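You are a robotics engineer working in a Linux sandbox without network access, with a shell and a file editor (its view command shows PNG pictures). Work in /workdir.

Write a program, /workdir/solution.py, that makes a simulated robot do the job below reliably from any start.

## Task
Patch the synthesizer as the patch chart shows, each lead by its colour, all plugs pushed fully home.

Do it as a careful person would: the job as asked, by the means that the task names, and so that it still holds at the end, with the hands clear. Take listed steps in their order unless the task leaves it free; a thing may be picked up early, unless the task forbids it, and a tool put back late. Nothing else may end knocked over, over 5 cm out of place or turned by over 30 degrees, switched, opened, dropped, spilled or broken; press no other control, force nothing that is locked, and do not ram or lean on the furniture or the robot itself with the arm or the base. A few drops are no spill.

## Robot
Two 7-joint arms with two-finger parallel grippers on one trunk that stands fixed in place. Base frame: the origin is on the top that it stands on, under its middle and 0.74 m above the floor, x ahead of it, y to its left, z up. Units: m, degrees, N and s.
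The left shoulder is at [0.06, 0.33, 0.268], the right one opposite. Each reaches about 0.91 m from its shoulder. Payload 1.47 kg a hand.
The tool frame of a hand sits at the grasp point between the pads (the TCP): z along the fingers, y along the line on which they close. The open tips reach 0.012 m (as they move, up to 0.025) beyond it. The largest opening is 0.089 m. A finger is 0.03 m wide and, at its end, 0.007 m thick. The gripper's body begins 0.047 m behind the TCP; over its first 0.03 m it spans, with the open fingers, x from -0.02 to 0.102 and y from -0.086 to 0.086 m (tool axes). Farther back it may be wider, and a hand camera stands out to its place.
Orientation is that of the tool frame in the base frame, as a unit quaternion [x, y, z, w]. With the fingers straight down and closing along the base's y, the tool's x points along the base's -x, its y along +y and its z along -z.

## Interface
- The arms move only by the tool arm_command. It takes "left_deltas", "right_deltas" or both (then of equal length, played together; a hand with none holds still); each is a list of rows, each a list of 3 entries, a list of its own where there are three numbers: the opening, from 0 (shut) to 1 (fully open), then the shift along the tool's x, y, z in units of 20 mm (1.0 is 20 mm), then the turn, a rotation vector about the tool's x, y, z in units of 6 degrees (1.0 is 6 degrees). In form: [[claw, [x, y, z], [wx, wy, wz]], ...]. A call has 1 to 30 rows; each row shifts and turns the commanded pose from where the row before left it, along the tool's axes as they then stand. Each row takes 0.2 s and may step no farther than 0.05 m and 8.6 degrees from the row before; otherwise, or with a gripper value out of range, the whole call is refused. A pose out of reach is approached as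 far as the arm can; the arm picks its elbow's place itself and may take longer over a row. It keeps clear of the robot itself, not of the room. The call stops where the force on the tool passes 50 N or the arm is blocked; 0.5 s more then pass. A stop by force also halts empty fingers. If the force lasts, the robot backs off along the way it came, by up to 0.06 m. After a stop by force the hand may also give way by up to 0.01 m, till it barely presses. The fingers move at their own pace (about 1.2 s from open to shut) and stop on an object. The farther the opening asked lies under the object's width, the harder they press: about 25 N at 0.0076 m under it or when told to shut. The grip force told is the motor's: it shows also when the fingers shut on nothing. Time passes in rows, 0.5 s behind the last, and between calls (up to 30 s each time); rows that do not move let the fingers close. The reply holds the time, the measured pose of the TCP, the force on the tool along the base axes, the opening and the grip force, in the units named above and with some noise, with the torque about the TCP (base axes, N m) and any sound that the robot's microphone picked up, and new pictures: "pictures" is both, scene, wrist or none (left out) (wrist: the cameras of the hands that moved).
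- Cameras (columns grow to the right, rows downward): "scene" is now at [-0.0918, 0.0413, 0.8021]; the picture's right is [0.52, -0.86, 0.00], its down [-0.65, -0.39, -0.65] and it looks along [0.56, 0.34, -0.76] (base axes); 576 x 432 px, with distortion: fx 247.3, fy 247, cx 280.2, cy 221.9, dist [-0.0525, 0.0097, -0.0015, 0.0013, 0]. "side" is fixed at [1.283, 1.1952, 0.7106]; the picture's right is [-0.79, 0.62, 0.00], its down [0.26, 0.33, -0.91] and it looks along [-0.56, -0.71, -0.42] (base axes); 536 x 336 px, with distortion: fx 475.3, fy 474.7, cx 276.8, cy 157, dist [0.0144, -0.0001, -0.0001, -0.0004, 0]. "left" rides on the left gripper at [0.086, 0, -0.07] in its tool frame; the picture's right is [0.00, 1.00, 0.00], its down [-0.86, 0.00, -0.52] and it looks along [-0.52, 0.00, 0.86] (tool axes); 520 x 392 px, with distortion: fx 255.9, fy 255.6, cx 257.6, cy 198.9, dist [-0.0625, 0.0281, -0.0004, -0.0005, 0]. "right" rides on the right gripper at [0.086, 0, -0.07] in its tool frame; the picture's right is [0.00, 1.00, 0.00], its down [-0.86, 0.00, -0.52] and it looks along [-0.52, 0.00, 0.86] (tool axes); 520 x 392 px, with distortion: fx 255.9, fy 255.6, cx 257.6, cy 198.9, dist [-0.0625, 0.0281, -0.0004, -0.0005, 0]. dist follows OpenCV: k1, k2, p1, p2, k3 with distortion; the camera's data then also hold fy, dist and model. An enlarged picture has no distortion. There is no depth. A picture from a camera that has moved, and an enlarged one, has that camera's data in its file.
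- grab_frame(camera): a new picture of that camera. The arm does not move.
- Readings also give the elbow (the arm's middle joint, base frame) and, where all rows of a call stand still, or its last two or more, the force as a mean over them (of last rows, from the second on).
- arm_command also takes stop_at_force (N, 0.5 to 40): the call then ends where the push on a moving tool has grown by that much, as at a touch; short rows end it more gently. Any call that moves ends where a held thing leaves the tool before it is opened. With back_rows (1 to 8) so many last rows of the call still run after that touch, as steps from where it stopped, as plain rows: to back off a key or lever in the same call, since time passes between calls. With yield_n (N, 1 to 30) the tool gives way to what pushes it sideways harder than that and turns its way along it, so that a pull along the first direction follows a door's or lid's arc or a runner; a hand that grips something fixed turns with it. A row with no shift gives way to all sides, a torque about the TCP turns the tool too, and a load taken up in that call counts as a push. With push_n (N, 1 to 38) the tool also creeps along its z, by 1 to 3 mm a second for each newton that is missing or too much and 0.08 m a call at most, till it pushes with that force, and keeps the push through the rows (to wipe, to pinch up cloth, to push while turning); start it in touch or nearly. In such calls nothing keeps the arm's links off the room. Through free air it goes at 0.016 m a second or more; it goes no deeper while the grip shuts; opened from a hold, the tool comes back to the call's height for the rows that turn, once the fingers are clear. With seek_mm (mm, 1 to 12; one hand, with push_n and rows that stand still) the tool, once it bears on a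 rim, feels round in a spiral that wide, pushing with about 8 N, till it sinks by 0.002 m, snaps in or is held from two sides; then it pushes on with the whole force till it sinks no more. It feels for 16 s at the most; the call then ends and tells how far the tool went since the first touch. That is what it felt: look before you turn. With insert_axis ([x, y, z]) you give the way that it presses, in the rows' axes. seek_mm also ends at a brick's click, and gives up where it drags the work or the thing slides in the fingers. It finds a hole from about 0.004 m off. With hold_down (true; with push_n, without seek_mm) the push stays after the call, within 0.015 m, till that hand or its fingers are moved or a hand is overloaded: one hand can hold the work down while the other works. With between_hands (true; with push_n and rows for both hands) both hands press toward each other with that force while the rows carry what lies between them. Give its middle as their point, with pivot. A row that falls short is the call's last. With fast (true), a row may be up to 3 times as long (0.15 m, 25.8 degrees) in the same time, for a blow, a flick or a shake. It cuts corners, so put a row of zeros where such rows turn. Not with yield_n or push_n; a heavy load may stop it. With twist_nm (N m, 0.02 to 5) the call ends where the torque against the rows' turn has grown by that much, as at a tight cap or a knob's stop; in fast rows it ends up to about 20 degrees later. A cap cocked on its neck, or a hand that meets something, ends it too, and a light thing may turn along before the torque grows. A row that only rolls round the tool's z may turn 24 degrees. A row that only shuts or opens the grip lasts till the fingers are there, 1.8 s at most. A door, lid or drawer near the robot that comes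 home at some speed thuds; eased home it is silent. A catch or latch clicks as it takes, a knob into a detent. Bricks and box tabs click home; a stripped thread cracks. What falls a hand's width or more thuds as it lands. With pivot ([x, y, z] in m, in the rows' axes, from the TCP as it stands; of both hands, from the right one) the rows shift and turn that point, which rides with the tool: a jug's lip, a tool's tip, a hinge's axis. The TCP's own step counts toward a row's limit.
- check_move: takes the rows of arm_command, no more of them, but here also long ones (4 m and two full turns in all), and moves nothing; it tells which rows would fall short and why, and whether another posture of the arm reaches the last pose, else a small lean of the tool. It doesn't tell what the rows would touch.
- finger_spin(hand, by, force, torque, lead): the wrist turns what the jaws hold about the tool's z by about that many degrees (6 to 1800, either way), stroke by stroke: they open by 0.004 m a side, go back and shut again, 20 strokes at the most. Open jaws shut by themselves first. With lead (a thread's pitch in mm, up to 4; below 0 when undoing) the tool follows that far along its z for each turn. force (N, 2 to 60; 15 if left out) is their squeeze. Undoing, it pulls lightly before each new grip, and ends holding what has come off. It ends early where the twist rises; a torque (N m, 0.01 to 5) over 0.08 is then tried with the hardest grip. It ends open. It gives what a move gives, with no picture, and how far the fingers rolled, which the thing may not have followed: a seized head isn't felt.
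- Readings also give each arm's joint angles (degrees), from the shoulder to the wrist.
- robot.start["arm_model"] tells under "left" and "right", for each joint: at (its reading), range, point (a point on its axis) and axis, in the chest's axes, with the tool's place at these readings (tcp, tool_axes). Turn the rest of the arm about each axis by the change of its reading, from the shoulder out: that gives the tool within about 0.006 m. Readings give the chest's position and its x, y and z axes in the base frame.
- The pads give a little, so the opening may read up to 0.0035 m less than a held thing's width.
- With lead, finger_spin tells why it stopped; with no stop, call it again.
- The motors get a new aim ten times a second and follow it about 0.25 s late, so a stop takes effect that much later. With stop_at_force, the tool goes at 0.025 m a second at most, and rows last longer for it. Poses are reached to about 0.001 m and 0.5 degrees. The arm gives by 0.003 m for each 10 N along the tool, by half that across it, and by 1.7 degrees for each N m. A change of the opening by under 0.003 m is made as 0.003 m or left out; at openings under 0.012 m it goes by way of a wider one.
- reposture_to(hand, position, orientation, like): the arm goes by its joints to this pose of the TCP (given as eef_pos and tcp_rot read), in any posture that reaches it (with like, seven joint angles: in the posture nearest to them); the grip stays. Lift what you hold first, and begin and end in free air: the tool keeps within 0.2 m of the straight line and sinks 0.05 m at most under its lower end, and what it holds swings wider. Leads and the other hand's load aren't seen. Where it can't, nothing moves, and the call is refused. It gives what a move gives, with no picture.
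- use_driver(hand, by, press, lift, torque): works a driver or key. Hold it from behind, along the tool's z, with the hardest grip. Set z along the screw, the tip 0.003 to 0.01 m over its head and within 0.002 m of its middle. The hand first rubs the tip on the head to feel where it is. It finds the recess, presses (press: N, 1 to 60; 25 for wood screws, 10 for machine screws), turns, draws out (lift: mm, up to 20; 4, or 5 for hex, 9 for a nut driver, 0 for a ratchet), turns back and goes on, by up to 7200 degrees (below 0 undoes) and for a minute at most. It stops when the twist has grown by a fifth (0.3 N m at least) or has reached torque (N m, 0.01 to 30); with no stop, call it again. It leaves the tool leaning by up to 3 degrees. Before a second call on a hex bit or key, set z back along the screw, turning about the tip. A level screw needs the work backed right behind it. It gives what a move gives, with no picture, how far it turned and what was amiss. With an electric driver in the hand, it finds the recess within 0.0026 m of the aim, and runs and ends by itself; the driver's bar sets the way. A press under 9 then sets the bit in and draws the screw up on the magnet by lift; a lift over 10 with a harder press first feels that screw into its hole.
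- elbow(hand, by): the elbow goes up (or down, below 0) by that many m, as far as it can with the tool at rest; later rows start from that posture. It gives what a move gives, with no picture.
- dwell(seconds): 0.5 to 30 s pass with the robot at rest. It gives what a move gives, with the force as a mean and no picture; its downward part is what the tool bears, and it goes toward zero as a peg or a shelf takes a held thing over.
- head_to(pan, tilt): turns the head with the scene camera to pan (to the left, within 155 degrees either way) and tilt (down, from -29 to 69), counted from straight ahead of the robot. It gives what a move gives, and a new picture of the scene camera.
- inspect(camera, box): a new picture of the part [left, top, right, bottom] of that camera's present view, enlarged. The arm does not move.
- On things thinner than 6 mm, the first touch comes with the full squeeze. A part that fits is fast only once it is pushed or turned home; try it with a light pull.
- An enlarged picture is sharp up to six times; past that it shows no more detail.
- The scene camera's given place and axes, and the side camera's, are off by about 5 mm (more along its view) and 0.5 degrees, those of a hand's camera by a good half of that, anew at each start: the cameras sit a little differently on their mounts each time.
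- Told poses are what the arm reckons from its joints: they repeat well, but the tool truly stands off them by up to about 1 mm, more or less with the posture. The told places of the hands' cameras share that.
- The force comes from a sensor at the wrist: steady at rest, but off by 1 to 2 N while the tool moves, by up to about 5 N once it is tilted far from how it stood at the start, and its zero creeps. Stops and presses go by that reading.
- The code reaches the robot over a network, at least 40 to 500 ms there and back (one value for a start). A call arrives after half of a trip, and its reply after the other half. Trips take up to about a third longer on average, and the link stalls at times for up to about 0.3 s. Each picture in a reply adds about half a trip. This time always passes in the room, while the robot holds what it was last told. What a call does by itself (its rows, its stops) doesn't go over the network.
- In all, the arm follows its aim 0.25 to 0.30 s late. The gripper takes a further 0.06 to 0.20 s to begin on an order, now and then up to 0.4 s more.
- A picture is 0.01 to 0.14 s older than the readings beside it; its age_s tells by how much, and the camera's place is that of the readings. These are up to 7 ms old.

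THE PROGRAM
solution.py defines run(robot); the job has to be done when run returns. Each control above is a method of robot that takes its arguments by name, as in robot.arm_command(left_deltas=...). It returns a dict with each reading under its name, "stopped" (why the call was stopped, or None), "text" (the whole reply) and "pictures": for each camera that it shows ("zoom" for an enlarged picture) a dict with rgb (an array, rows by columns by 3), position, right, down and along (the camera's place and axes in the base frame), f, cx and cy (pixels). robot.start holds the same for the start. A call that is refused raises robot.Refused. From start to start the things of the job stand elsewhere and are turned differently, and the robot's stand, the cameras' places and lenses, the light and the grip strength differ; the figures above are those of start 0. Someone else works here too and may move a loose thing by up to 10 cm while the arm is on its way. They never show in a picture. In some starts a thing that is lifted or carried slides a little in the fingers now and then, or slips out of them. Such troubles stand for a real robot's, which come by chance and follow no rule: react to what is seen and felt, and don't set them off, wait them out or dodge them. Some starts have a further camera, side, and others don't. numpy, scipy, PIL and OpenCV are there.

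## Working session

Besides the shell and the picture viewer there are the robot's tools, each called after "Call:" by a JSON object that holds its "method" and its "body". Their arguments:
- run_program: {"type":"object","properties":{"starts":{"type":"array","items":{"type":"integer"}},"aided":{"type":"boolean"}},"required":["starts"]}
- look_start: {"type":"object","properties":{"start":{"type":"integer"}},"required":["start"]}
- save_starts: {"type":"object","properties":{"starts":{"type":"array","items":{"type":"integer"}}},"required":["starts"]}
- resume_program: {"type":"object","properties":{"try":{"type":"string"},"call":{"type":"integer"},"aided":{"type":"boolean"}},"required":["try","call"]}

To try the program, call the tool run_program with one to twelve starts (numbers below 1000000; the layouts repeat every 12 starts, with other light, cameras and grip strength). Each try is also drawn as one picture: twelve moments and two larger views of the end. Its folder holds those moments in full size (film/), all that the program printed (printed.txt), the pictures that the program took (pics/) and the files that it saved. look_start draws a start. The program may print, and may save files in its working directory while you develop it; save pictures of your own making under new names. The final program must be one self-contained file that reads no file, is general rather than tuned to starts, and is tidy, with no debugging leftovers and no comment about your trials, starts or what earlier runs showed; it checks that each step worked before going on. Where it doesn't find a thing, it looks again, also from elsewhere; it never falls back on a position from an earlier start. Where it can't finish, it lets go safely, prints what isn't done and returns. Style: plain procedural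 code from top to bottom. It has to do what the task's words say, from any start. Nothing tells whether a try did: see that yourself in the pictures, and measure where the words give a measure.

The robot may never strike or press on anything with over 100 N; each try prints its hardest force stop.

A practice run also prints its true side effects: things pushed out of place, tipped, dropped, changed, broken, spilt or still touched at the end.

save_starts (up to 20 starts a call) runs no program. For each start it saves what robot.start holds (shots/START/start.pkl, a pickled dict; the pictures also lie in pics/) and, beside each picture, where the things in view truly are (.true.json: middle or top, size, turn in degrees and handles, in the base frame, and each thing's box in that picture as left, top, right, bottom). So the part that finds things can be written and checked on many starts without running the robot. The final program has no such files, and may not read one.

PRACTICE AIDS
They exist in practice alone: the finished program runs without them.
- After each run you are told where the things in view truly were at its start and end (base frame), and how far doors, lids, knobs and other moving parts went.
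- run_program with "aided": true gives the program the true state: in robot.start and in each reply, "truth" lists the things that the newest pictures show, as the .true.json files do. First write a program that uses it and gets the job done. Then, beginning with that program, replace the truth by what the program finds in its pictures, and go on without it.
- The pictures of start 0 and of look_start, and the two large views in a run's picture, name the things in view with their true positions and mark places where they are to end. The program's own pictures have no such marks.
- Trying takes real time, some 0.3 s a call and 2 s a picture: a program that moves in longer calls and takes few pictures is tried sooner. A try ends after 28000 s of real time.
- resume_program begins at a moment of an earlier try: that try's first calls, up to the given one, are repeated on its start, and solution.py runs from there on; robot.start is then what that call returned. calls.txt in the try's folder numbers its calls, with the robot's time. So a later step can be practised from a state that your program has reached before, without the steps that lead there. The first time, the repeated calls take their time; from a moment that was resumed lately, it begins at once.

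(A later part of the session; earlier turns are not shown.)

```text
  23.4    #20 arm L [0.5602, 0.0744, 0.2592] [48, 18, -26, 90, 8, 73, 109] F [-0.1, 0.2, -0.9] 0.014  ["left joints allow a turn about the tool's z of: [290.0, -70.0]"]
  23.4    #21 inspect left 
  26.1    #22 rep L [0.5395, -0.0243, 0.3799] [48, 20, -23, 70, 21, 84, 24] F [0.2, 0.1, -0.3] 0.014  
  26.1    #23 grab_frame scene ['taken']
  26.1 T [[7.353, 0.073, 0.361], [7.857, 0.15, 0.046]]
  26.1    #24 inspect scene 
  26.1    #25 grab_frame left ['taken']
  28.3    #26 dwell  
  28.3    #27 grab_frame scene ['taken']
  28.3 T [[7.353, 0.073, 0.36], [7.828, 0.15, 0.046]]
  28.3    #28 inspect scene 
  28.3    #29 grab_frame left ['taken']
  30.3    #30 arm L [0.54, -0.0249, 0.2512] [53, 25, -22, 80, 10, 75, 28] F [0.0, 0.3, -0.3] 0.014  ["left joints allow a turn about the tool's z of: [210.0, -160.0]"]
  30.3    #31 grab_frame scene ['taken']
  30.3 T [[7.501, 0.074, 0.231], [8.288, 0.138, 0.025]]
  30.3    #32 inspect scene 
  30.3    #33 grab_frame left ['taken']
  32.1    #34 arm L [0.5391, -0.0238, 0.1496] [54, 30, -22, 91, 13, 61, 26] F [0.1, 0.0, 0.0] 0.014  ["left joints allow a turn about the tool's z of: [220.0, -170.0]"]
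  32.1    #35 grab_frame scene ['taken']
  32.1 T [[7.529, 0.072, 0.129], [8.892, 0.084, 0.019]]
  32.1    #36 inspect scene 
  32.1    #37 grab_frame left ['taken']
  33.8    #38 arm L [0.5082, -0.074, 0.1195] [58, 33, -20, 90, 13, 58, 32] F [0.2, 0.4, -0.2] 0.014  ["left joints allow a turn about the tool's z of: [240.0, -160.0]"]
  33.8    #39 grab_frame scene ['taken']
  33.8 T [[6.005, 0.044, 0.1], [9.005, 0.079, 0.019]]
  33.8    #40 inspect scene 
  33.8    #41 grab_frame left ['taken']
  35.5    #42 arm L [0.5082, -0.0754, 0.0684] [57, 37, -19, 93, 14, 51, 31] F [0.1, -0.1, 0.2] 0.014  ["left joints allow a turn about the tool's z of: [240.0, -160.0]"]
  35.5    #43 grab_frame scene ['taken']
  35.5 T [[5.975, 0.044, 0.049], [8.886, 0.077, 0.019]]
  35.5    #44 inspect scene 
  35.5    #45 grab_frame left ['taken']
  35.5    #46 inspect left 
  35.5    #47 inspect left 
  38.1    #48 rep R [0.55, -0.3001, 0.1998] [48, 8, -46, 114, 6, 60, -1] F [0.2, 0.3, 0.0] 0.0889  
  38.1    #49 grab_frame right ['taken']

start 3: the program ran to its end; ended at 41 s after 49 calls; force stops 0; side effects: synth green lead a is still touched; picture: runs/009_start3/film.png
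truly, at the start (base frame, m): red patch lead middle [0.433, 0.657, 0.003]; red patch plug middle [0.475, 0.553, 0.007], turned -16.0 degrees; red patch plug middle [0.44, 0.545, 0.007], turned -158.0 degrees; yellow patch lead middle [0.612, -0.03, 0.015]; yellow patch plug middle [0.624, -0.142, 0.019], turned -11.0 degrees; yellow patch plug middle [0.588, -0.14, 0.019], turned -172.0 degrees; blue patch lead middle [0.63, 0.29, 0.015]; blue patch plug middle [0.642, 0.178, 0.019], turned -18.0 degrees; blue patch plug middle [0.606, 0.18, 0.019], turned -150.0 degrees; green patch lead middle [0.555, 0.294, 0.015]; green patch plug middle [0.567, 0.182, 0.019], turned -17.0 degrees; green patch plug middle [0.531, 0.184, 0.019], turned -164.0 degrees; orange patch lead middle [0.222, 0.636, 0.003]; orange patch plug middle [0.276, 0.538, 0.007], turned 11.0 degrees; orange patch plug middle [0.242, 0.526, 0.007], turned -148.0 degrees; purple patch lead middle [0.537, -0.026, 0.015]
truly, at the end (base frame, m): red patch lead middle [0.433, 0.657, 0.003]; red patch plug middle [0.475, 0.553, 0.007], turned -16.0 degrees; red patch plug middle [0.44, 0.545, 0.007], turned -158.0 degrees; yellow patch lead middle [0.612, -0.03, 0.015]; yellow patch plug middle [0.624, -0.142, 0.019], turned -15.0 degrees; yellow patch plug middle [0.588, -0.14, 0.019], turned -166.0 degrees; blue patch lead middle [0.63, 0.29, 0.015]; blue patch plug middle [0.642, 0.178, 0.019], turned -18.0 degrees; blue patch plug middle [0.606, 0.18, 0.019], turned -150.0 degrees; green patch lead middle [0.614, 0.059, 0.021]; green patch plug middle [0.496, 0.051, 0.048], turned -128.0 degrees; green patch plug middle [0.534, 0.147, 0.019], turned -129.0 degrees; orange patch lead middle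 [0.222, 0.636, 0.003]; orange patch plug middle [0.276, 0.538, 0.007], turned 11.0 degrees; orange patch plug middle [0.242, 0.526, 0.007], turned -148.0 degrees; purple patch lead middle [0.537, -0.026, 0.015]
 114, 24, 41, 84] F [0.1, 0.2, 0.5] 0.0271  ["left joints allow a turn about the tool's z of: [310.0, -110.0]"]
  23.5    #18 arm L [0.5679, 0.1978, 0.0396] [45, 30, -32, 114, 24, 41, 84] F [0.1, -0.5, 0.2] 0.0139  ["left joints allow a turn about the tool's z of: [310.0, -110.0]"]
  23.5    #19 inspect left 
  25.5    #20 arm L [0.5668, 0.1976, 0.2583] [50, 12, -39, 100, 8, 71, 95] F [0.0, -0.4, -0.4] 0.0139  ["left joints allow a turn about the tool's z of: [270.0, -80.0]"]
  25.5    #21 inspect left 
  28.2    #22 rep L [0.5447, 0.1, 0.3803] [44, 9, -28, 84, 19, 84, 11] F [-0.3, 0.2, 0.1] 0.0139  
  28.2    #23 grab_frame scene ['taken']
  28.2 T [[7.324, 0.075, 0.36], [7.804, 0.152, 0.046]]
  28.2    #24 inspect scene 
  28.2    #25 grab_frame left ['taken']
  30.5    #26 dwell  
  30.5    #27 grab_frame scene ['taken']
  30.5 T [[7.324, 0.075, 0.36], [7.804, 0.152, 0.046]]
  30.5    #28 inspect scene 
  30.5    #29 grab_frame left ['taken']
  32.5    #30 arm L [0.5438, 0.0999, 0.2502] [54, 13, -32, 98, 7, 69, 16] F [-0.2, -0.3, 0.4] 0.0139  ["left joints allow a turn about the tool's z of: [190.0, -190.0]"]
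  32.5    #31 grab_frame scene ['taken']
  32.5 T [[7.499, 0.074, 0.229], [8.282, 0.138, 0.025]]
  32.5    #32 inspect scene 
  32.5    #33 grab_frame left ['taken']
  34.4    #34 arm L [0.544, 0.1004, 0.1495] [51, 19, -29, 107, 11, 55, 13] F [0.1, 0.1, 0.0] 0.0139  ["left joints allow a turn about the tool's z of: [200.0, -190.0]"]
  34.4    #35 grab_frame scene ['taken']
  34.4 T [[7.499, 0.074, 0.129], [8.902, 0.085, 0.019]]
  34.4    #36 inspect scene 
  34.4    #37 grab_frame left ['taken']
  36.1    #38 arm L [0.511, 0.0509, 0.1198] [56, 20, -26, 111, 11, 50, 20] F [0.3, 0.2, 0.2] 0.0139  ["left joints allow a turn about the tool's z of: [210.0, -180.0]"]
  36.1    #39 grab_frame scene ['taken']
  36.1 T [[5.977, 0.043, 0.1], [8.982, 0.08, 0.019]]
  36.1    #40 inspect scene 
  36.1    #41 grab_frame left ['taken']
  37.8    #42 arm L [0.5122, 0.0507, 0.0688] [56, 26, -26, 113, 16, 44, 17] F [0.1, -0.2, 0.1] 0.0139  ["left joints allow a turn about the tool's z of: [240.0, -180.0]"]
  37.8    #43 grab_frame scene ['taken']
  37.8 T [[5.978, 0.044, 0.048], [8.86, 0.077, 0.019]]
  37.8    #44 inspect scene 
  37.8    #45 grab_frame left ['taken']
  37.8    #46 inspect left 
  37.8    #47 inspect left 
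  40.4    #48 rep R [0.5499, -0.3002, 0.2003] [47, 8, -46, 114, 6, 60, -1] F [-0.3, 0.1, -0.1] 0.0888  
  40.4    #49 grab_frame right ['taken']

start 4: the program ran to its end; ended at 40 s after 49 calls; force stops 0; side effects: synth green lead a is still touched; picture: runs/009_start4/film.png
truly, at the start (base frame, m): red patch lead middle [0.525, 0.478, 0.003]; red patch plug middle [0.49, 0.372, 0.007], turned -56.0 degrees; red patch plug middle [0.458, 0.388, 0.007], turned 161.0 degrees; yellow patch lead middle [0.614, -0.194, 0.015]; yellow patch plug middle [0.637, -0.304, 0.019], turned -6.0 degrees; yellow patch plug middle [0.601, -0.306, 0.019], turned -166.0 degrees; blue patch lead middle [0.601, 0.126, 0.015]; blue patch plug middle [0.624, 0.016, 0.019], turned -13.0 degrees; blue patch plug middle [0.588, 0.014, 0.019], turned -144.0 degrees; green patch lead middle [0.526, 0.123, 0.015]; green patch plug middle [0.549, 0.012, 0.019], turned -12.0 degrees; green patch plug middle [0.513, 0.011, 0.019], turned -159.0 degrees; orange patch lead middle [0.371, 0.464, 0.003]; orange patch plug middle [0.341, 0.356, 0.007], turned -34.0 degrees; orange patch plug middle [0.308, 0.371, 0.007], turned 167.0 degrees; purple patch lead middle [0.539, -0.197, 0.015]
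truly, at the end (base frame, m): red patch lead middle [0.525, 0.478, 0.003]; red patch plug middle [0.49, 0.372, 0.007], turned -56.0 degrees; red patch plug middle [0.458, 0.388, 0.007], turned 161.0 degrees; yellow patch lead middle [0.614, -0.194, 0.015]; yellow patch plug middle [0.637, -0.304, 0.019], turned -10.0 degrees; yellow patch plug middle [0.601, -0.306, 0.019], turned -161.0 degrees; blue patch lead middle [0.601, 0.126, 0.015]; blue patch plug middle [0.624, 0.016, 0.019], turned -13.0 degrees; blue patch plug middle [0.588, 0.014, 0.019], turned -145.0 degrees; green patch lead middle [0.606, -0.106, 0.022]; green patch plug middle [0.488, -0.124, 0.049], turned 105.0 degrees; green patch plug middle [0.522, -0.021, 0.019], turned -124.0 degrees; orange patch lead middle [0.371, 0.464, 0.003]; orange patch plug middle [0.341, 0.356, 0.007], turned -34.0 degrees; orange patch plug middle [0.308, 0.371, 0.007], turned 167.0 degrees; purple patch lead middle [0.539, -0.197, 0.015]
, 44, 113] F [0.3, -0.1, 0.4] 0.0269  ["left joints allow a turn about the tool's z of: [330.0, -80.0]"]
  21.9    #18 arm L [0.5484, 0.0284, 0.0385] [47, 35, -18, 102, 15, 44, 113] F [0.2, -0.1, 0.2] 0.0141  ["left joints allow a turn about the tool's z of: [330.0, -80.0]"]
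  21.9    #19 inspect left 
  24.4    #20 arm L [0.5478, 0.0275, 0.2588] [49, 20, -21, 86, 7, 74, 118] F [0.1, -0.1, 0.0] 0.0141  ["left joints allow a turn about the tool's z of: [300.0, -60.0]"]
  24.4    #21 inspect left 
  27.1    #22 rep L [0.5329, -0.0713, 0.38] [47, 24, -16, 63, 19, 84, 33] F [0.5, -0.1, 0.1] 0.0141  
  27.1    #23 grab_frame scene ['taken']
  27.1 T [[7.351, 0.074, 0.362], [7.939, 0.145, 0.046]]
  27.1    #24 inspect scene 
  27.1    #25 grab_frame left ['taken']
  29.4    #26 dwell  
  29.4    #27 grab_frame scene ['taken']
  29.4 T [[7.351, 0.074, 0.362], [7.939, 0.145, 0.045]]
  29.4    #28 inspect scene 
  29.4    #29 grab_frame left ['taken']
  31.7    #30 arm L [0.5336, -0.0716, 0.2495] [53, 31, -20, 71, 10, 78, 35] F [0.2, -0.3, 0.0] 0.0141  ["left joints allow a turn about the tool's z of: [220.0, -150.0]"]
  31.7    #31 grab_frame scene ['taken']
  31.7 T [[7.498, 0.074, 0.23], [8.646, 0.109, 0.02]]
  31.7    #32 inspect scene 
  31.7    #33 grab_frame left ['taken']
  33.7    #34 arm L [0.5327, -0.0719, 0.1507] [54, 34, -18, 83, 11, 63, 35] F [0.1, -0.1, 0.3] 0.0141  ["left joints allow a turn about the tool's z of: [230.0, -160.0]"]
  33.7    #35 grab_frame scene ['taken']
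  33.7 T [[7.498, 0.073, 0.131], [9.018, 0.086, 0.019]]
  33.7    #36 inspect scene 
  33.7    #37 grab_frame left ['taken']
  35.4    #38 arm L [0.5054, -0.1228, 0.1198] [57, 39, -16, 80, 11, 61, 40] F [0.2, -0.3, 0.2] 0.0134  ["left joints allow a turn about the tool's z of: [240.0, -150.0]"]
  35.4    #39 grab_frame scene ['taken']
  35.4 T [[6.021, 0.044, 0.101], [9.109, 0.082, 0.019]]
  35.4    #40 inspect scene 
  35.4    #41 grab_frame left ['taken']
  37.2    #42 arm L [0.5041, -0.1235, 0.068] [58, 43, -17, 83, 14, 55, 38] F [0.3, -0.6, 0.6] 0.0134  ["left joints allow a turn about the tool's z of: [240.0, -150.0]"]
  37.2    #43 grab_frame scene ['taken']
  37.2 T [[5.993, 0.043, 0.049], [8.993, 0.08, 0.019]]
  37.2    #44 inspect scene 
  37.2    #45 grab_frame left ['taken']
  37.2    #46 inspect left 
  37.2    #47 inspect left 
  39.9    #48 rep R [0.5505, -0.3004, 0.1997] [48, 8, -46, 114, 6, 60, -1] F [0.4, -0.2, 0.1] 0.089  
  39.9    #49 grab_frame right ['taken']

start 5: the program ran to its end; ended at 36 s after 49 calls; force stops 0; side effects: synth green lead a is still touched; picture: runs/009_start5/film.png
truly, at the start (base frame, m): red patch lead middle [0.466, 0.69, 0.003]; red patch plug middle [0.475, 0.578, 0.007], turned -24.0 degrees; red patch plug middle [0.439, 0.581, 0.007], turned -177.0 degrees; yellow patch lead middle [0.595, -0.026, 0.015]; yellow patch plug middle [0.611, -0.137, 0.019], turned -9.0 degrees; yellow patch plug middle [0.575, -0.136, 0.019], turned -170.0 degrees; blue patch lead middle [0.602, 0.295, 0.015]; blue patch plug middle [0.618, 0.183, 0.019], turned -17.0 degrees; blue patch plug middle [0.582, 0.184, 0.019], turned -148.0 degrees; green patch lead middle [0.527, 0.296, 0.015];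 green patch plug middle [0.543, 0.185, 0.019], turned -15.0 degrees; green patch plug middle [0.507, 0.186, 0.019], turned -162.0 degrees; orange patch lead middle [0.218, 0.63, 0.003]; orange patch plug middle [0.271, 0.531, 0.007], turned 10.0 degrees; orange patch plug middle [0.237, 0.519, 0.007], turned -149.0 degrees; purple patch lead middle [0.52, -0.024, 0.015]
truly, at the end (base frame, m): red patch lead middle [0.466, 0.69, 0.003]; red patch plug middle [0.475, 0.578, 0.007], turned -24.0 degrees; red patch plug middle [0.439, 0.581, 0.007], turned -177.0 degrees; yellow patch lead middle [0.595, -0.026, 0.015]; yellow patch plug middle [0.611, -0.137, 0.019], turned -13.0 degrees; yellow patch plug middle [0.575, -0.136, 0.019], turned -165.0 degrees; blue patch lead middle [0.602, 0.295, 0.015]; blue patch plug middle [0.618, 0.183, 0.019], turned -16.0 degrees; blue patch plug middle [0.582, 0.184, 0.019], turned -148.0 degrees; green patch lead middle [0.594, 0.061, 0.021]; green patch plug middle [0.475, 0.052, 0.048], turned -106.0 degrees; green patch plug middle [0.514, 0.149, 0.019], turned -128.0 degrees; orange patch lead middle [0.218, 0.63, 0.003]; orange patch plug middle [0.271, 0.531, 0.007], turned 10.0 degrees; orange patch plug middle [0.237, 0.519, 0.007], turned -149.0 degrees; purple patch lead middle [0.52, -0.024, 0.015]
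.0, 0.1, 0.0] 0.0269  ["left joints allow a turn about the tool's z of: [270.0, -110.0]"]
  20.8    #18 arm L [0.5435, 0.2002, 0.0395] [-128, -28, 142, 120, 26, 39, 84] F [0.1, 0.0, 0.1] 0.0141  ["left joints allow a turn about the tool's z of: [270.0, -110.0]"]
  20.8    #19 inspect left 
  22.7    #20 arm L [0.5428, 0.2014, 0.2595] [-117, -7, 129, 106, 5, 69, 98] F [-0.2, 0.0, -0.2] 0.0141  ["left joints allow a turn about the tool's z of: [270.0, -110.0]"]
  22.7    #21 inspect left 
  25.3    #22 rep L [0.5224, 0.1024, 0.3803] [-121, -4, 138, 90, 17, 82, 14] F [-0.2, -0.1, -0.2] 0.0141  
  25.3    #23 grab_frame scene ['taken']
  25.3 T [[7.325, 0.074, 0.361], [7.828, 0.151, 0.046]]
  25.3    #24 inspect scene 
  25.3    #25 grab_frame left ['taken']
  27.2    #26 dwell  
  27.2    #27 grab_frame scene ['taken']
  27.2 T [[7.325, 0.074, 0.36], [7.8, 0.152, 0.046]]
  27.2    #28 inspect scene 
  27.2    #29 grab_frame left ['taken']
  29.0    #30 arm L [0.5234, 0.1038, 0.2501] [-118, -10, 141, 103, 6, 68, 19] F [0.0, 0.2, -0.1] 0.0134  ["left joints allow a turn about the tool's z of: [190.0, -190.0]"]
  29.0    #31 grab_frame scene ['taken']
  29.0 T [[7.531, 0.075, 0.23], [8.203, 0.142, 0.025]]
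  29.0    #32 inspect scene 
  29.0    #33 grab_frame left ['taken']
  30.6    #34 arm L [0.5229, 0.1025, 0.1499] [-119, -16, 143, 113, 12, 53, 15] F [0.0, 0.1, 0.0] 0.0134  ["left joints allow a turn about the tool's z of: [200.0, -190.0]"]
  30.6    #35 grab_frame scene ['taken']
  30.6 T [[7.501, 0.074, 0.13], [8.894, 0.087, 0.019]]
  30.6    #36 inspect scene 
  30.6    #37 grab_frame left ['taken']
  32.0    #38 arm L [0.4909, 0.0521, 0.1195] [-113, -19, 144, 115, 14, 49, 21] F [0.1, 0.0, -0.2] 0.0134  ["left joints allow a turn about the tool's z of: [200.0, -180.0]"]
  32.0    #39 grab_frame scene ['taken']
  32.0 T [[5.975, 0.044, 0.1], [8.978, 0.082, 0.019]]
  32.0    #40 inspect scene 
  32.0    #41 grab_frame left ['taken']
  33.4    #42 arm L [0.4917, 0.0521, 0.0685] [-117, -24, 148, 117, 18, 43, 18] F [0.0, 0.1, 0.1] 0.0134  ["left joints allow a turn about the tool's z of: [200.0, -180.0]"]
  33.4    #43 grab_frame scene ['taken']
  33.4 T [[6.006, 0.045, 0.049], [8.859, 0.08, 0.019]]
  33.4    #44 inspect scene 
  33.4    #45 grab_frame left ['taken']
  33.4    #46 inspect left 
  33.4    #47 inspect left 
  35.8    #48 rep R [0.5502, -0.2996, 0.2002] [48, 7, -46, 115, 6, 59, -1] F [0.0, 0.0, 0.0] 0.089  
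  35.8    #49 grab_frame right ['taken']

start 6: the program ran to its end; ended at 47 s after 49 calls; force stops 0; side effects: synth green lead a is still touched; picture: runs/009_start6/film.png
truly, at the start (base frame, m): red patch lead middle [0.468, 0.65, 0.003]; red patch plug middle [0.501, 0.542, 0.007], turned -21.0 degrees; red patch plug middle [0.465, 0.537, 0.007], turned -164.0 degrees; yellow patch lead middle [0.602, -0.012, 0.015]; yellow patch plug middle [0.621, -0.123, 0.019], turned -8.0 degrees; yellow patch plug middle [0.585, -0.123, 0.019], turned -168.0 degrees; blue patch lead middle [0.599, 0.308, 0.015]; blue patch plug middle [0.618, 0.197, 0.019], turned -15.0 degrees; blue patch plug middle [0.582, 0.197, 0.019], turned -146.0 degrees; green patch lead middle [0.524, 0.307, 0.015]; green patch plug middle [0.543, 0.196, 0.019], turned -13.0 degrees; green patch plug middle [0.508, 0.196, 0.019], turned -161.0 degrees; orange patch lead middle [0.268, 0.627, 0.003]; orange patch plug middle [0.293, 0.517, 0.007], turned -5.0 degrees; orange patch plug middle [0.258, 0.515, 0.007], turned -164.0 degrees; purple patch lead middle [0.527, -0.013, 0.015]
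truly, at the end (base frame, m): red patch lead middle [0.468, 0.65, 0.003]; red patch plug middle [0.501, 0.542, 0.007], turned -21.0 degrees; red patch plug middle [0.465, 0.537, 0.007], turned -164.0 degrees; yellow patch lead middle [0.602, -0.012, 0.015]; yellow patch plug middle [0.621, -0.123, 0.019], turned -11.0 degrees; yellow patch plug middle [0.585, -0.123, 0.019], turned -163.0 degrees; blue patch lead middle [0.599, 0.308, 0.015]; blue patch plug middle [0.618, 0.197, 0.019], turned -15.0 degrees; blue patch plug middle [0.582, 0.197, 0.019], turned -146.0 degrees; green patch lead middle [0.599, 0.073, 0.022]; green patch plug middle [0.482, 0.062, 0.049], turned 14.0 degrees; green patch plug middle [0.517, 0.159, 0.019], turned -127.0 degrees; orange patch lead middle [0.268, 0.627, 0.003]; orange patch plug middle [0.293, 0.517, 0.007], turned -5.0 degrees; orange patch plug middle [0.258, 0.515, 0.007], turned -164.0 degrees; purple patch lead middle [0.527, -0.013, 0.015]
2, 38, 87] F [-0.4, -0.2, -0.1] 0.0268  ["left joints allow a turn about the tool's z of: [320.0, -110.0]"]
  25.5    #18 arm L [0.5432, 0.2119, 0.0389] [45, 26, -31, 121, 22, 38, 87] F [0.0, -0.2, 0.0] 0.014  ["left joints allow a turn about the tool's z of: [320.0, -110.0]"]
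  25.5    #19 inspect left 
  27.9    #20 arm L [0.5425, 0.2118, 0.2589] [50, 5, -38, 106, 3, 69, 101] F [0.1, 0.0, -0.5] 0.014  ["left joints allow a turn about the tool's z of: [270.0, -70.0]"]
  27.9    #21 inspect left 
  30.8    #22 rep L [0.5261, 0.1125, 0.3807] [48, 3, -31, 90, 16, 82, 15] F [-0.2, -0.1, -0.8] 0.014  
  30.8    #23 grab_frame scene ['taken']
  30.8 T [[7.324, 0.075, 0.361], [7.824, 0.154, 0.046]]
  30.8    #24 inspect scene 
  30.8    #25 grab_frame left ['taken']
  33.4    #26 dwell  
  33.4    #27 grab_frame scene ['taken']
  33.4 T [[7.324, 0.075, 0.361], [7.794, 0.153, 0.046]]
  33.4    #28 inspect scene 
  33.4    #29 grab_frame left ['taken']
  35.9    #30 arm L [0.5268, 0.1136, 0.2491] [51, 8, -28, 104, 4, 68, 21] F [-0.1, 0.0, -0.3] 0.014  ["left joints allow a turn about the tool's z of: [200.0, -150.0]"]
  35.9    #31 grab_frame scene ['taken']
  35.9 T [[7.5, 0.075, 0.229], [8.382, 0.127, 0.022]]
  35.9    #32 inspect scene 
  35.9    #33 grab_frame left ['taken']
  38.1    #34 arm L [0.5263, 0.1129, 0.1508] [49, 14, -26, 113, 8, 53, 19] F [-0.2, -0.3, -0.3] 0.014  ["left joints allow a turn about the tool's z of: [200.0, -190.0]"]
  38.1    #35 grab_frame scene ['taken']
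  38.1 T [[7.471, 0.075, 0.131], [8.853, 0.089, 0.019]]
  38.1    #36 inspect scene 
  38.1    #37 grab_frame left ['taken']
  40.4    #38 arm L [0.4949, 0.0619, 0.1195] [53, 16, -23, 116, 8, 48, 25] F [0.1, -0.3, -0.3] 0.014  ["left joints allow a turn about the tool's z of: [210.0, -180.0]"]
  40.4    #39 grab_frame scene ['taken']
  40.4 T [[6.0, 0.044, 0.1], [8.971, 0.083, 0.019]]
  40.4    #40 inspect scene 
  40.4    #41 grab_frame left ['taken']
  42.5    #42 arm L [0.4971, 0.0622, 0.0688] [51, 22, -20, 118, 11, 41, 23] F [0.0, -0.1, -0.2] 0.014  ["left joints allow a turn about the tool's z of: [240.0, -180.0]"]
  42.5    #43 grab_frame scene ['taken']
  42.5 T [[5.971, 0.046, 0.049], [8.853, 0.081, 0.019]]
  42.5    #44 inspect scene 
  42.5    #45 grab_frame left ['taken']
  42.5    #46 inspect left 
  42.5    #47 inspect left 
  46.7    #48 rep R [0.5504, -0.3003, 0.1998] [47, 8, -46, 114, 6, 59, -1] F [-0.1, -0.2, -0.1] 0.0887  
  46.7    #49 grab_frame right ['taken']

start 7: the program ran to its end; ended at 39 s after 49 calls; force stops 0; side effects: synth green lead a is still touched; picture: runs/009_start7/film.png
truly, at the start (base frame, m): red patch lead middle [0.416, 0.591, 0.005]; red patch plug middle [0.433, 0.479, 0.007], turned -180.0 degrees; red patch plug middle [0.399, 0.481, 0.007], turned 177.0 degrees; yellow patch lead middle [0.609, -0.14, 0.015]; yellow patch plug middle [0.627, -0.251, 0.019], turned -8.0 degrees; yellow patch plug middle [0.591, -0.251, 0.019], turned -169.0 degrees; blue patch lead middle [0.611, 0.18, 0.015]; blue patch plug middle [0.628, 0.069, 0.019], turned -15.0 degrees; blue patch plug middle [0.592, 0.069, 0.019], turned -147.0 degrees; green patch lead middle [0.536, 0.18, 0.015]; green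 patch plug middle [0.553, 0.069, 0.019], turned -14.0 degrees; green patch plug middle [0.517, 0.069, 0.019], turned -161.0 degrees; orange patch lead middle [0.369, 0.511, 0.003]; orange patch plug middle [0.349, 0.401, 0.007], turned -32.0 degrees; orange patch plug middle [0.314, 0.412, 0.007], turned -61.0 degrees; purple patch lead middle [0.534, -0.14, 0.015]
truly, at the end (base frame, m): red patch lead middle [0.416, 0.591, 0.005]; red patch plug middle [0.433, 0.479, 0.007], turned -180.0 degrees; red patch plug middle [0.399, 0.481, 0.007], turned 177.0 degrees; yellow patch lead middle [0.609, -0.14, 0.015]; yellow patch plug middle [0.627, -0.251, 0.019], turned -8.0 degrees; yellow patch plug middle [0.591, -0.251, 0.019], turned -169.0 degrees; blue patch lead middle [0.611, 0.18, 0.015]; blue patch plug middle [0.628, 0.069, 0.019], turned -15.0 degrees; blue patch plug middle [0.592, 0.069, 0.019], turned -147.0 degrees; green patch lead middle [0.606, -0.054, 0.022]; green patch plug middle [0.489, -0.066, 0.049], turned -105.0 degrees; green patch plug middle [0.52, 0.029, 0.019], turned -123.0 degrees; orange patch lead middle [0.369, 0.511, 0.003]; orange patch plug middle [0.349, 0.401, 0.007], turned -32.0 degrees; orange patch plug middle [0.314, 0.412, 0.007], turned -61.0 degrees; purple patch lead middle [0.534, -0.14, 0.015]
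 42, 104] F [0.0, 0.2, 0.1] 0.0265  ["left joints allow a turn about the tool's z of: [330.0, -90.0]"]
  21.5    #18 arm L [0.5528, 0.0849, 0.0383] [46, 32, -22, 108, 17, 42, 104] F [-0.2, 0.2, 0.3] 0.0137  ["left joints allow a turn about the tool's z of: [330.0, -90.0]"]
  21.5    #19 inspect left 
  23.6    #20 arm L [0.5521, 0.0851, 0.26] [48, 16, -26, 93, 7, 72, 111] F [0.1, 0.3, 0.0] 0.0137  ["left joints allow a turn about the tool's z of: [290.0, -70.0]"]
  23.6    #21 inspect left 
  26.2    #22 rep L [0.5349, -0.0144, 0.3796] [45, 17, -19, 73, 18, 83, 26] F [0.0, 0.2, -0.2] 0.014  
  26.2    #23 grab_frame scene ['taken']
  26.2 T [[7.324, 0.074, 0.361], [7.794, 0.149, 0.046]]
  26.2    #24 inspect scene 
  26.2    #25 grab_frame left ['taken']
  28.3    #26 dwell  
  28.3    #27 grab_frame scene ['taken']
  28.3 T [[7.324, 0.074, 0.361], [7.794, 0.15, 0.046]]
  28.3    #28 inspect scene 
  28.3    #29 grab_frame left ['taken']
  30.1    #30 arm L [0.5349, -0.0139, 0.2505] [53, 23, -22, 84, 9, 73, 30] F [-0.4, 0.1, 0.1] 0.0137  ["left joints allow a turn about the tool's z of: [210.0, -170.0]"]
  30.1    #31 grab_frame scene ['taken']
  30.1 T [[7.5, 0.074, 0.231], [8.382, 0.119, 0.022]]
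  30.1    #32 inspect scene 
  30.1    #33 grab_frame left ['taken']
  31.9    #34 arm L [0.5345, -0.0145, 0.1496] [52, 27, -20, 94, 11, 59, 28] F [0.2, 0.3, -0.2] 0.0137  ["left joints allow a turn about the tool's z of: [220.0, -170.0]"]
  31.9    #35 grab_frame scene ['taken']
  31.9 T [[7.471, 0.073, 0.13], [8.765, 0.083, 0.019]]
  31.9    #36 inspect scene 
  31.9    #37 grab_frame left ['taken']
  34.2    #38 arm L [0.5058, -0.0641, 0.1201] [57, 31, -19, 93, 12, 57, 34] F [-0.2, 0.0, -0.1] 0.0137  ["left joints allow a turn about the tool's z of: [250.0, -160.0]"]
  34.2    #39 grab_frame scene ['taken']
  34.2 T [[6.029, 0.045, 0.101], [8.882, 0.078, 0.019]]
  34.2    #40 inspect scene 
  34.2    #41 grab_frame left ['taken']
  36.5    #42 arm L [0.5051, -0.0663, 0.0687] [56, 35, -18, 96, 13, 50, 32] F [-0.4, -0.2, 0.1] 0.0137  ["left joints allow a turn about the tool's z of: [250.0, -160.0]"]
  36.5    #43 grab_frame scene ['taken']
  36.5 T [[5.971, 0.044, 0.049], [8.765, 0.075, 0.019]]
  36.5    #44 inspect scene 
  36.5    #45 grab_frame left ['taken']
  36.5    #46 inspect left 
  36.5    #47 inspect left 
  38.9    #48 rep R [0.5506, -0.2998, 0.2002] [47, 8, -45, 114, 6, 60, -1] F [-0.1, -0.1, -0.1] 0.0887  
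  38.9    #49 grab_frame right ['taken']

start 8: the program ran to its end; ended at 58 s after 49 calls; force stops 0; side effects: synth green lead a is still touched; picture: runs/009_start8/film.png
truly, at the start (base frame, m): red patch lead middle [0.465, 0.664, 0.003]; red patch plug middle [0.444, 0.554, 0.007], turned -49.0 degrees; red patch plug middle [0.411, 0.566, 0.007], turned 169.0 degrees; yellow patch lead middle [0.593, 0.001, 0.015]; yellow patch plug middle [0.612, -0.109, 0.019], turned -8.0 degrees; yellow patch plug middle [0.576, -0.11, 0.019], turned -168.0 degrees; blue patch lead middle [0.593, 0.322, 0.015]; blue patch plug middle [0.611, 0.211, 0.019], turned -15.0 degrees; blue patch plug middle [0.575, 0.21, 0.019], turned -146.0 degrees; green patch lead middle [0.518, 0.321, 0.015]; green patch plug middle [0.536, 0.21, 0.019], turned -14.0 degrees; green patch plug middle [0.5, 0.21, 0.019], turned -161.0 degrees; orange patch lead middle [0.283, 0.603, 0.003]; orange patch plug middle [0.278, 0.491, 0.007], turned -21.0 degrees; orange patch plug middle [0.243, 0.498, 0.007], turned -180.0 degrees; purple patch lead middle [0.518, 0.001, 0.015]
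truly, at the end (base frame, m): red patch lead middle [0.465, 0.664, 0.003]; red patch plug middle [0.444, 0.554, 0.007], turned -49.0 degrees; red patch plug middle [0.411, 0.566, 0.007], turned 169.0 degrees; yellow patch lead middle [0.593, 0.001, 0.015]; yellow patch plug middle [0.612, -0.109, 0.019], turned -12.0 degrees; yellow patch plug middle [0.576, -0.11, 0.019], turned -163.0 degrees; blue patch lead middle [0.593, 0.322, 0.015]; blue patch plug middle [0.611, 0.211, 0.019], turned -15.0 degrees; blue patch plug middle [0.575, 0.21, 0.019], turned -147.0 degrees; green patch lead middle [0.589, 0.088, 0.022]; green patch plug middle [0.471, 0.076, 0.048], turned -99.0 degrees; green patch plug middle [0.505, 0.172, 0.019], turned -125.0 degrees; orange patch lead middle [0.283, 0.603, 0.003]; orange patch plug middle [0.278, 0.491, 0.007], turned -21.0 degrees; purple patch lead middle [0.518, 0.001, 0.015]; purple patch plug middle [0.537, -0.11, 0.019], turned -8.0 degrees
, -32, 123, 21, 37, 86] F [-0.2, 0.2, 0.0] 0.0274  ["left joints allow a turn about the tool's z of: [320.0, -110.0]"]
  29.8    #18 arm L [0.5366, 0.2262, 0.0387] [44, 24, -32, 123, 21, 37, 86] F [-0.4, 0.0, 0.3] 0.0141  ["left joints allow a turn about the tool's z of: [320.0, -110.0]"]
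  29.8    #19 inspect left 
  32.4    #20 arm L [0.5345, 0.2259, 0.2584] [49, 2, -37, 109, 1, 68, 100] F [-0.1, -0.2, -0.9] 0.0141  ["left joints allow a turn about the tool's z of: [270.0, -70.0]"]
  32.4    #21 inspect left 
  35.8    #22 rep L [0.5176, 0.1267, 0.3807] [50, 0, -33, 93, 14, 81, 15] F [0.4, -0.2, 0.3] 0.0141  
  35.8    #23 grab_frame scene ['taken']
  35.8 T [[7.353, 0.074, 0.361], [7.794, 0.151, 0.046]]
  35.8    #24 inspect scene 
  35.8    #25 grab_frame left ['taken']
  39.4    #26 dwell  
  39.4    #27 grab_frame scene ['taken']
  39.4 T [[7.353, 0.074, 0.361], [7.794, 0.151, 0.046]]
  39.4    #28 inspect scene 
  39.4    #29 grab_frame left ['taken']
  42.9    #30 arm L [0.518, 0.1262, 0.2497] [52, 5, -29, 107, 3, 67, 21] F [0.0, 0.3, -0.2] 0.0141  ["left joints allow a turn about the tool's z of: [190.0, -150.0]"]
  42.9    #31 grab_frame scene ['taken']
  42.9 T [[7.5, 0.074, 0.23], [8.618, 0.1, 0.02]]
  42.9    #32 inspect scene 
  42.9    #33 grab_frame left ['taken']
  46.1    #34 arm L [0.5179, 0.1276, 0.1498] [50, 12, -27, 117, 7, 52, 18] F [0.2, 0.1, -0.1] 0.0141  ["left joints allow a turn about the tool's z of: [200.0, -190.0]"]
  46.1    #35 grab_frame scene ['taken']
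  46.1 T [[7.529, 0.073, 0.13], [8.824, 0.086, 0.019]]
  46.1    #36 inspect scene 
  46.1    #37 grab_frame left ['taken']
  49.2    #38 arm L [0.4878, 0.0762, 0.1201] [53, 14, -24, 119, 7, 48, 25] F [0.1, 0.1, -0.3] 0.0141  ["left joints allow a turn about the tool's z of: [210.0, -180.0]"]
  49.2    #39 grab_frame scene ['taken']
  49.2 T [[6.0, 0.043, 0.1], [8.941, 0.08, 0.019]]
  49.2    #40 inspect scene 
  49.2    #41 grab_frame left ['taken']
  52.3    #42 arm L [0.4874, 0.0759, 0.0679] [52, 20, -21, 121, 11, 40, 22] F [-0.1, 0.2, 0.3] 0.0141  ["left joints allow a turn about the tool's z of: [210.0, -180.0]"]
  52.3    #43 grab_frame scene ['taken']
  52.3 T [[6.0, 0.043, 0.048], [8.824, 0.077, 0.019]]
  52.3    #44 inspect scene 
  52.3    #45 grab_frame left ['taken']
  52.3    #46 inspect left 
  52.3    #47 inspect left 
  57.3    #48 rep R [0.5503, -0.2998, 0.2] [46, 8, -45, 114, 6, 60, -1] F [-0.2, 0.1, -0.1] 0.0888  
  57.3    #49 grab_frame right ['taken']

start 9: the program ran to its end; ended at 39 s after 49 calls; force stops 0; side effects: synth green lead a is still touched; picture: runs/009_start9/film.png
truly, at the start (base frame, m): red patch lead middle [0.482, 0.686, 0.003]; red patch plug middle [0.49, 0.574, 0.007], turned -33.0 degrees; red patch plug middle [0.454, 0.577, 0.007], turned -177.0 degrees; yellow patch lead middle [0.617, -0.014, 0.015]; yellow patch plug middle [0.631, -0.126, 0.019], turned -10.0 degrees; yellow patch plug middle [0.595, -0.124, 0.019], turned -171.0 degrees; blue patch lead middle [0.63, 0.306, 0.015]; blue patch plug middle [0.644, 0.194, 0.019], turned -18.0 degrees; blue patch plug middle [0.608, 0.196, 0.019], turned -149.0 degrees; green patch lead middle [0.555, 0.309, 0.015]; green patch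 plug middle [0.569, 0.197, 0.019], turned -16.0 degrees; green patch plug middle [0.533, 0.199, 0.019], turned -163.0 degrees; orange patch lead middle [0.25, 0.605, 0.003]; orange patch plug middle [0.261, 0.493, 0.007], turned -12.0 degrees; orange patch plug middle [0.225, 0.495, 0.007], turned -171.0 degrees; purple patch lead middle [0.542, -0.011, 0.015]
truly, at the end (base frame, m): red patch lead middle [0.482, 0.686, 0.003]; red patch plug middle [0.49, 0.574, 0.007], turned -33.0 degrees; red patch plug middle [0.454, 0.577, 0.007], turned -177.0 degrees; yellow patch lead middle [0.617, -0.014, 0.015]; yellow patch plug middle [0.631, -0.126, 0.019], turned -14.0 degrees; yellow patch plug middle [0.595, -0.124, 0.019], turned -166.0 degrees; blue patch lead middle [0.63, 0.306, 0.015]; blue patch plug middle [0.644, 0.194, 0.019], turned -17.0 degrees; blue patch plug middle [0.608, 0.196, 0.019], turned -149.0 degrees; green patch lead middle [0.616, 0.072, 0.022]; green patch plug middle [0.497, 0.067, 0.048], turned -93.0 degrees; green patch plug middle [0.536, 0.159, 0.019], turned -127.0 degrees; orange patch lead middle [0.25, 0.605, 0.003]; purple patch lead middle [0.542, -0.011, 0.015]; purple patch plug middle [0.556, -0.123, 0.019], turned -10.0 degrees; purple patch plug middle [0.52, -0.121, 0.019], turned -171.0 degrees
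1, 82] F [-0.1, -0.2, -0.3] 0.0274  ["left joints allow a turn about the tool's z of: [310.0, -110.0]"]
  22.7    #18 arm L [0.5693, 0.2129, 0.0392] [44, 30, -33, 115, 25, 41, 82] F [-0.2, 0.0, -0.1] 0.014  ["left joints allow a turn about the tool's z of: [310.0, -110.0]"]
  22.7    #19 inspect left 
  24.6    #20 arm L [0.5695, 0.2122, 0.2585] [49, 11, -40, 100, 8, 70, 93] F [-0.2, 0.1, -0.6] 0.014  ["left joints allow a turn about the tool's z of: [270.0, -110.0]"]
  24.6    #21 inspect left 
  27.2    #22 rep L [0.5459, 0.1147, 0.3805] [49, 9, -36, 84, 20, 85, 9] F [-0.2, -0.2, -0.2] 0.014  
  27.2    #23 grab_frame scene ['taken']
  27.2 T [[7.323, 0.074, 0.361], [7.776, 0.153, 0.046]]
  27.2    #24 inspect scene 
  27.2    #25 grab_frame left ['taken']
  29.2    #26 dwell  
  29.2    #27 grab_frame scene ['taken']
  29.2 T [[7.323, 0.074, 0.361], [7.776, 0.153, 0.046]]
  29.2    #28 inspect scene 
  29.2    #29 grab_frame left ['taken']
  31.0    #30 arm L [0.5467, 0.1148, 0.2501] [53, 12, -33, 99, 7, 69, 15] F [-0.1, 0.0, -0.2] 0.014  ["left joints allow a turn about the tool's z of: [190.0, -190.0]"]
  31.0    #31 grab_frame scene ['taken']
  31.0 T [[7.5, 0.075, 0.23], [8.178, 0.146, 0.026]]
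  31.0    #32 inspect scene 
  31.0    #33 grab_frame left ['taken']
  32.6    #34 arm L [0.5454, 0.1169, 0.1496] [51, 18, -30, 109, 11, 55, 12] F [-0.2, 0.2, -0.5] 0.014  ["left joints allow a turn about the tool's z of: [190.0, -190.0]"]
  32.6    #35 grab_frame scene ['taken']
  32.6 T [[7.558, 0.073, 0.129], [8.784, 0.085, 0.019]]
  32.6    #36 inspect scene 
  32.6    #37 grab_frame left ['taken']
  34.8    #38 arm L [0.5149, 0.0656, 0.1208] [57, 20, -29, 112, 13, 50, 17] F [-0.1, 0.0, -0.5] 0.014  ["left joints allow a turn about the tool's z of: [200.0, -180.0]"]
  34.8    #39 grab_frame scene ['taken']
  34.8 T [[5.98, 0.045, 0.101], [8.892, 0.079, 0.019]]
  34.8    #40 inspect scene 
  34.8    #41 grab_frame left ['taken']
  36.2    #42 arm L [0.5128, 0.0662, 0.0678] [55, 25, -27, 114, 16, 43, 15] F [-0.1, 0.0, -0.4] 0.014  ["left joints allow a turn about the tool's z of: [240.0, -190.0]"]
  36.2    #43 grab_frame scene ['taken']
  36.2 T [[6.006, 0.043, 0.048], [8.771, 0.077, 0.019]]
  36.2    #44 inspect scene 
  36.2    #45 grab_frame left ['taken']
  36.2    #46 inspect left 
  36.2    #47 inspect left 
  38.4    #48 rep R [0.5499, -0.3001, 0.1995] [48, 8, -46, 114, 6, 60, -1] F [-0.1, -0.5, 0.5] 0.0889  
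  38.4    #49 grab_frame right ['taken']

start 10: the program ran to its end; ended at 39 s after 49 calls; force stops 0; side effects: synth green lead a is still touched; picture: runs/009_start10/film.png
truly, at the start (base frame, m): red patch lead middle [0.423, 0.474, 0.003]; red patch plug middle [0.462, 0.369, 0.007], turned -18.0 degrees; red patch plug middle [0.427, 0.362, 0.007], turned -160.0 degrees; yellow patch lead middle [0.621, -0.2, 0.015]; yellow patch plug middle [0.637, -0.311, 0.019], turned -10.0 degrees; yellow patch plug middle [0.601, -0.31, 0.019], turned -170.0 degrees; blue patch lead middle [0.63, 0.121, 0.015]; blue patch plug middle [0.645, 0.009, 0.019], turned -17.0 degrees; blue patch plug middle [0.609, 0.01, 0.019], turned -148.0 degrees; green patch lead middle [0.555, 0.122, 0.015]; green patch plug middle [0.57, 0.011, 0.019], turned -15.0 degrees; green patch plug middle [0.534, 0.012, 0.019], turned -163.0 degrees; orange patch lead middle [0.308, 0.387, 0.003]; orange patch plug middle [0.3, 0.275, 0.007], turned -22.0 degrees; orange patch plug middle [0.265, 0.284, 0.007], turned 179.0 degrees; purple patch lead middle [0.546, -0.198, 0.015]
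truly, at the end (base frame, m): red patch lead middle [0.423, 0.474, 0.003]; red patch plug middle [0.462, 0.369, 0.007], turned -18.0 degrees; red patch plug middle [0.427, 0.362, 0.007], turned -160.0 degrees; yellow patch lead middle [0.621, -0.2, 0.015]; yellow patch plug middle [0.637, -0.311, 0.019], turned -13.0 degrees; yellow patch plug middle [0.601, -0.31, 0.019], turned -165.0 degrees; blue patch lead middle [0.63, 0.121, 0.015]; blue patch plug middle [0.645, 0.009, 0.019], turned -17.0 degrees; blue patch plug middle [0.609, 0.01, 0.019], turned -148.0 degrees; green patch lead middle [0.621, -0.113, 0.021]; green patch plug middle [0.502, -0.123, 0.047], turned -89.0 degrees; green patch plug middle [0.541, -0.023, 0.019], turned -130.0 degrees; orange patch lead middle [0.308, 0.387, 0.003]; orange patch plug middle [0.3, 0.275, 0.007], turned -22.0 degrees; orange patch plug middle [0.265, 0.284, 0.007], turned 179.0 degrees; purple patch lead middle [0.546, -0.198, 0.015]
97, 17, 47, 108] F [0.3, 0.0, 0.3] 0.0273  ["left joints allow a turn about the tool's z of: [320.0, -90.0]"]
  21.4    #18 arm L [0.5701, 0.0281, 0.0392] [47, 38, -20, 97, 17, 47, 108] F [0.2, 0.1, 0.0] 0.014  ["left joints allow a turn about the tool's z of: [320.0, -90.0]"]
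  21.4    #19 inspect left 
  23.6    #20 arm L [0.57, 0.0265, 0.2587] [48, 25, -23, 80, 10, 76, 113] F [-0.3, 0.0, -0.4] 0.014  ["left joints allow a turn about the tool's z of: [300.0, -70.0]"]
  23.6    #21 inspect left 
  26.3    #22 rep L [0.5492, -0.0715, 0.3794] [49, 30, -24, 55, 25, 89, 27] F [0.5, -0.2, 0.1] 0.014  
  26.3    #23 grab_frame scene ['taken']
  26.3 T [[7.294, 0.073, 0.36], [7.856, 0.149, 0.046]]
  26.3    #24 inspect scene 
  26.3    #25 grab_frame left ['taken']
  28.5    #26 dwell  
  28.5    #27 grab_frame scene ['taken']
  28.5 T [[7.294, 0.073, 0.36], [7.856, 0.149, 0.046]]
  28.5    #28 inspect scene 
  28.5    #29 grab_frame left ['taken']
  30.6    #30 arm L [0.5499, -0.0716, 0.2499] [55, 36, -25, 65, 15, 81, 30] F [-0.2, -0.8, -0.6] 0.014  ["left joints allow a turn about the tool's z of: [220.0, -160.0]"]
  30.6    #31 grab_frame scene ['taken']
  30.6 T [[7.442, 0.074, 0.229], [8.506, 0.116, 0.021]]
  30.6    #32 inspect scene 
  30.6    #33 grab_frame left ['taken']
  32.4    #34 arm L [0.5504, -0.0721, 0.1512] [57, 38, -26, 79, 17, 66, 27] F [0.1, 0.1, 0.0] 0.014  ["left joints allow a turn about the tool's z of: [220.0, -160.0]"]
  32.4    #35 grab_frame scene ['taken']
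  32.4 T [[7.442, 0.074, 0.13], [8.924, 0.088, 0.019]]
  32.4    #36 inspect scene 
  32.4    #37 grab_frame left ['taken']
  33.9    #38 arm L [0.5173, -0.1214, 0.1197] [61, 42, -24, 77, 17, 64, 33] F [0.1, 0.0, 0.1] 0.014  ["left joints allow a turn about the tool's z of: [230.0, -160.0]"]
  33.9    #39 grab_frame scene ['taken']
  33.9 T [[5.975, 0.043, 0.1], [9.038, 0.083, 0.019]]
  33.9    #40 inspect scene 
  33.9    #41 grab_frame left ['taken']
  35.6    #42 arm L [0.5182, -0.1215, 0.0676] [60, 46, -22, 80, 19, 57, 32] F [0.3, -0.1, -0.3] 0.014  ["left joints allow a turn about the tool's z of: [240.0, -160.0]"]
  35.6    #43 grab_frame scene ['taken']
  35.6 T [[5.975, 0.044, 0.047], [8.918, 0.08, 0.019]]
  35.6    #44 inspect scene 
  35.6    #45 grab_frame left ['taken']
  35.6    #46 inspect left 
  35.6    #47 inspect left 
  38.9    #48 rep R [0.5496, -0.3005, 0.1997] [48, 7, -46, 115, 6, 59, -1] F [-0.1, -0.1, -0.1] 0.0889  
  38.9    #49 grab_frame right ['taken']

start 11: the program ran to its end; ended at 36 s after 49 calls; force stops 0; side effects: synth green lead a is still touched; picture: runs/009_start11/film.png
truly, at the start (base frame, m): red patch lead middle [0.451, 0.545, 0.003]; red patch plug middle [0.467, 0.434, 0.007], turned -29.0 degrees; red patch plug middle [0.431, 0.435, 0.007], turned -172.0 degrees; yellow patch lead middle [0.612, -0.136, 0.015]; yellow patch plug middle [0.63, -0.247, 0.019], turned -8.0 degrees; yellow patch plug middle [0.594, -0.247, 0.019], turned -169.0 degrees; blue patch lead middle [0.613, 0.184, 0.015]; blue patch plug middle [0.631, 0.073, 0.019], turned -15.0 degrees; blue patch plug middle [0.595, 0.073, 0.019], turned -146.0 degrees; green patch lead middle [0.538, 0.184, 0.015];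 green patch plug middle [0.556, 0.073, 0.019], turned -14.0 degrees; green patch plug middle [0.52, 0.073, 0.019], turned -161.0 degrees; orange patch lead middle [0.204, 0.523, 0.003]; orange patch plug middle [0.272, 0.433, 0.007], turned 19.0 degrees; orange patch plug middle [0.241, 0.416, 0.007], turned -140.0 degrees; purple patch lead middle [0.537, -0.136, 0.015]
truly, at the end (base frame, m): red patch lead middle [0.451, 0.545, 0.003]; red patch plug middle [0.467, 0.434, 0.007], turned -29.0 degrees; red patch plug middle [0.431, 0.435, 0.007], turned -172.0 degrees; yellow patch lead middle [0.612, -0.136, 0.015]; yellow patch plug middle [0.63, -0.247, 0.019], turned -12.0 degrees; yellow patch plug middle [0.594, -0.247, 0.019], turned -163.0 degrees; blue patch lead middle [0.613, 0.184, 0.015]; blue patch plug middle [0.631, 0.073, 0.019], turned -15.0 degrees; blue patch plug middle [0.595, 0.073, 0.019], turned -147.0 degrees; green patch lead middle [0.611, -0.047, 0.021]; green patch plug middle [0.492, -0.06, 0.048], turned 30.0 degrees; green patch plug middle [0.529, 0.04, 0.019], turned -127.0 degrees; orange patch lead middle [0.204, 0.523, 0.003]; purple patch lead middle [0.537, -0.136, 0.015]; purple patch plug middle [0.555, -0.247, 0.019], turned -8.0 degrees; purple patch plug middle [0.519, -0.247, 0.019], turned -169.0 degrees
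 19, 42, 103] F [0.1, 0.0, 0.1] 0.0267  ["left joints allow a turn about the tool's z of: [330.0, -90.0]"]
  21.0    #18 arm L [0.5556, 0.0886, 0.0388] [47, 32, -23, 108, 19, 42, 103] F [0.0, -0.2, 0.1] 0.0139  ["left joints allow a turn about the tool's z of: [330.0, -90.0]"]
  21.0    #19 inspect left 
  22.9    #20 arm L [0.5556, 0.0882, 0.2587] [50, 16, -28, 92, 8, 72, 110] F [-0.1, -0.1, -0.1] 0.0139  ["left joints allow a turn about the tool's z of: [290.0, -70.0]"]
  22.9    #21 inspect left 
  25.5    #22 rep L [0.5376, -0.0099, 0.38] [47, 17, -22, 73, 20, 83, 25] F [-0.2, -0.1, -0.3] 0.0139  
  25.5    #23 grab_frame scene ['taken']
  25.5 T [[7.353, 0.074, 0.361], [7.912, 0.15, 0.046]]
  25.5    #24 inspect scene 
  25.5    #25 grab_frame left ['taken']
  27.4    #26 dwell  
  27.4    #27 grab_frame scene ['taken']
  27.4 T [[7.353, 0.074, 0.361], [7.882, 0.15, 0.046]]
  27.4    #28 inspect scene 
  27.4    #29 grab_frame left ['taken']
  29.2    #30 arm L [0.5389, -0.0095, 0.2502] [52, 23, -21, 83, 9, 74, 29] F [0.2, 0.4, 0.5] 0.0139  ["left joints allow a turn about the tool's z of: [210.0, -170.0]"]
  29.2    #31 grab_frame scene ['taken']
  29.2 T [[7.529, 0.075, 0.229], [8.294, 0.141, 0.024]]
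  29.2    #32 inspect scene 
  29.2    #33 grab_frame left ['taken']
  30.8    #34 arm L [0.5374, -0.0105, 0.1502] [53, 27, -22, 94, 11, 59, 27] F [0.2, -0.3, 0.1] 0.0139  ["left joints allow a turn about the tool's z of: [220.0, -170.0]"]
  30.8    #35 grab_frame scene ['taken']
  30.8 T [[7.5, 0.074, 0.13], [8.971, 0.088, 0.019]]
  30.8    #36 inspect scene 
  30.8    #37 grab_frame left ['taken']
  32.1    #38 arm L [0.5088, -0.0609, 0.1197] [57, 31, -19, 93, 12, 57, 33] F [0.0, 0.0, -0.1] 0.0139  ["left joints allow a turn about the tool's z of: [250.0, -160.0]"]
  32.1    #39 grab_frame scene ['taken']
  32.1 T [[6.0, 0.045, 0.1], [9.059, 0.083, 0.019]]
  32.1    #40 inspect scene 
  32.1    #41 grab_frame left ['taken']
  33.5    #42 arm L [0.5075, -0.0611, 0.0674] [56, 35, -18, 96, 14, 49, 32] F [-0.1, -0.1, 0.1] 0.0139  ["left joints allow a turn about the tool's z of: [250.0, -160.0]"]
  33.5    #43 grab_frame scene ['taken']
  33.5 T [[6.0, 0.044, 0.047], [8.971, 0.081, 0.019]]
  33.5    #44 inspect scene 
  33.5    #45 grab_frame left ['taken']
  33.5    #46 inspect left 
  33.5    #47 inspect left 
  35.7    #48 rep R [0.5505, -0.3003, 0.1998] [47, 8, -45, 114, 6, 59, -1] F [-0.2, 0.0, -0.1] 0.0887  
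  35.7    #49 grab_frame right ['taken']
```

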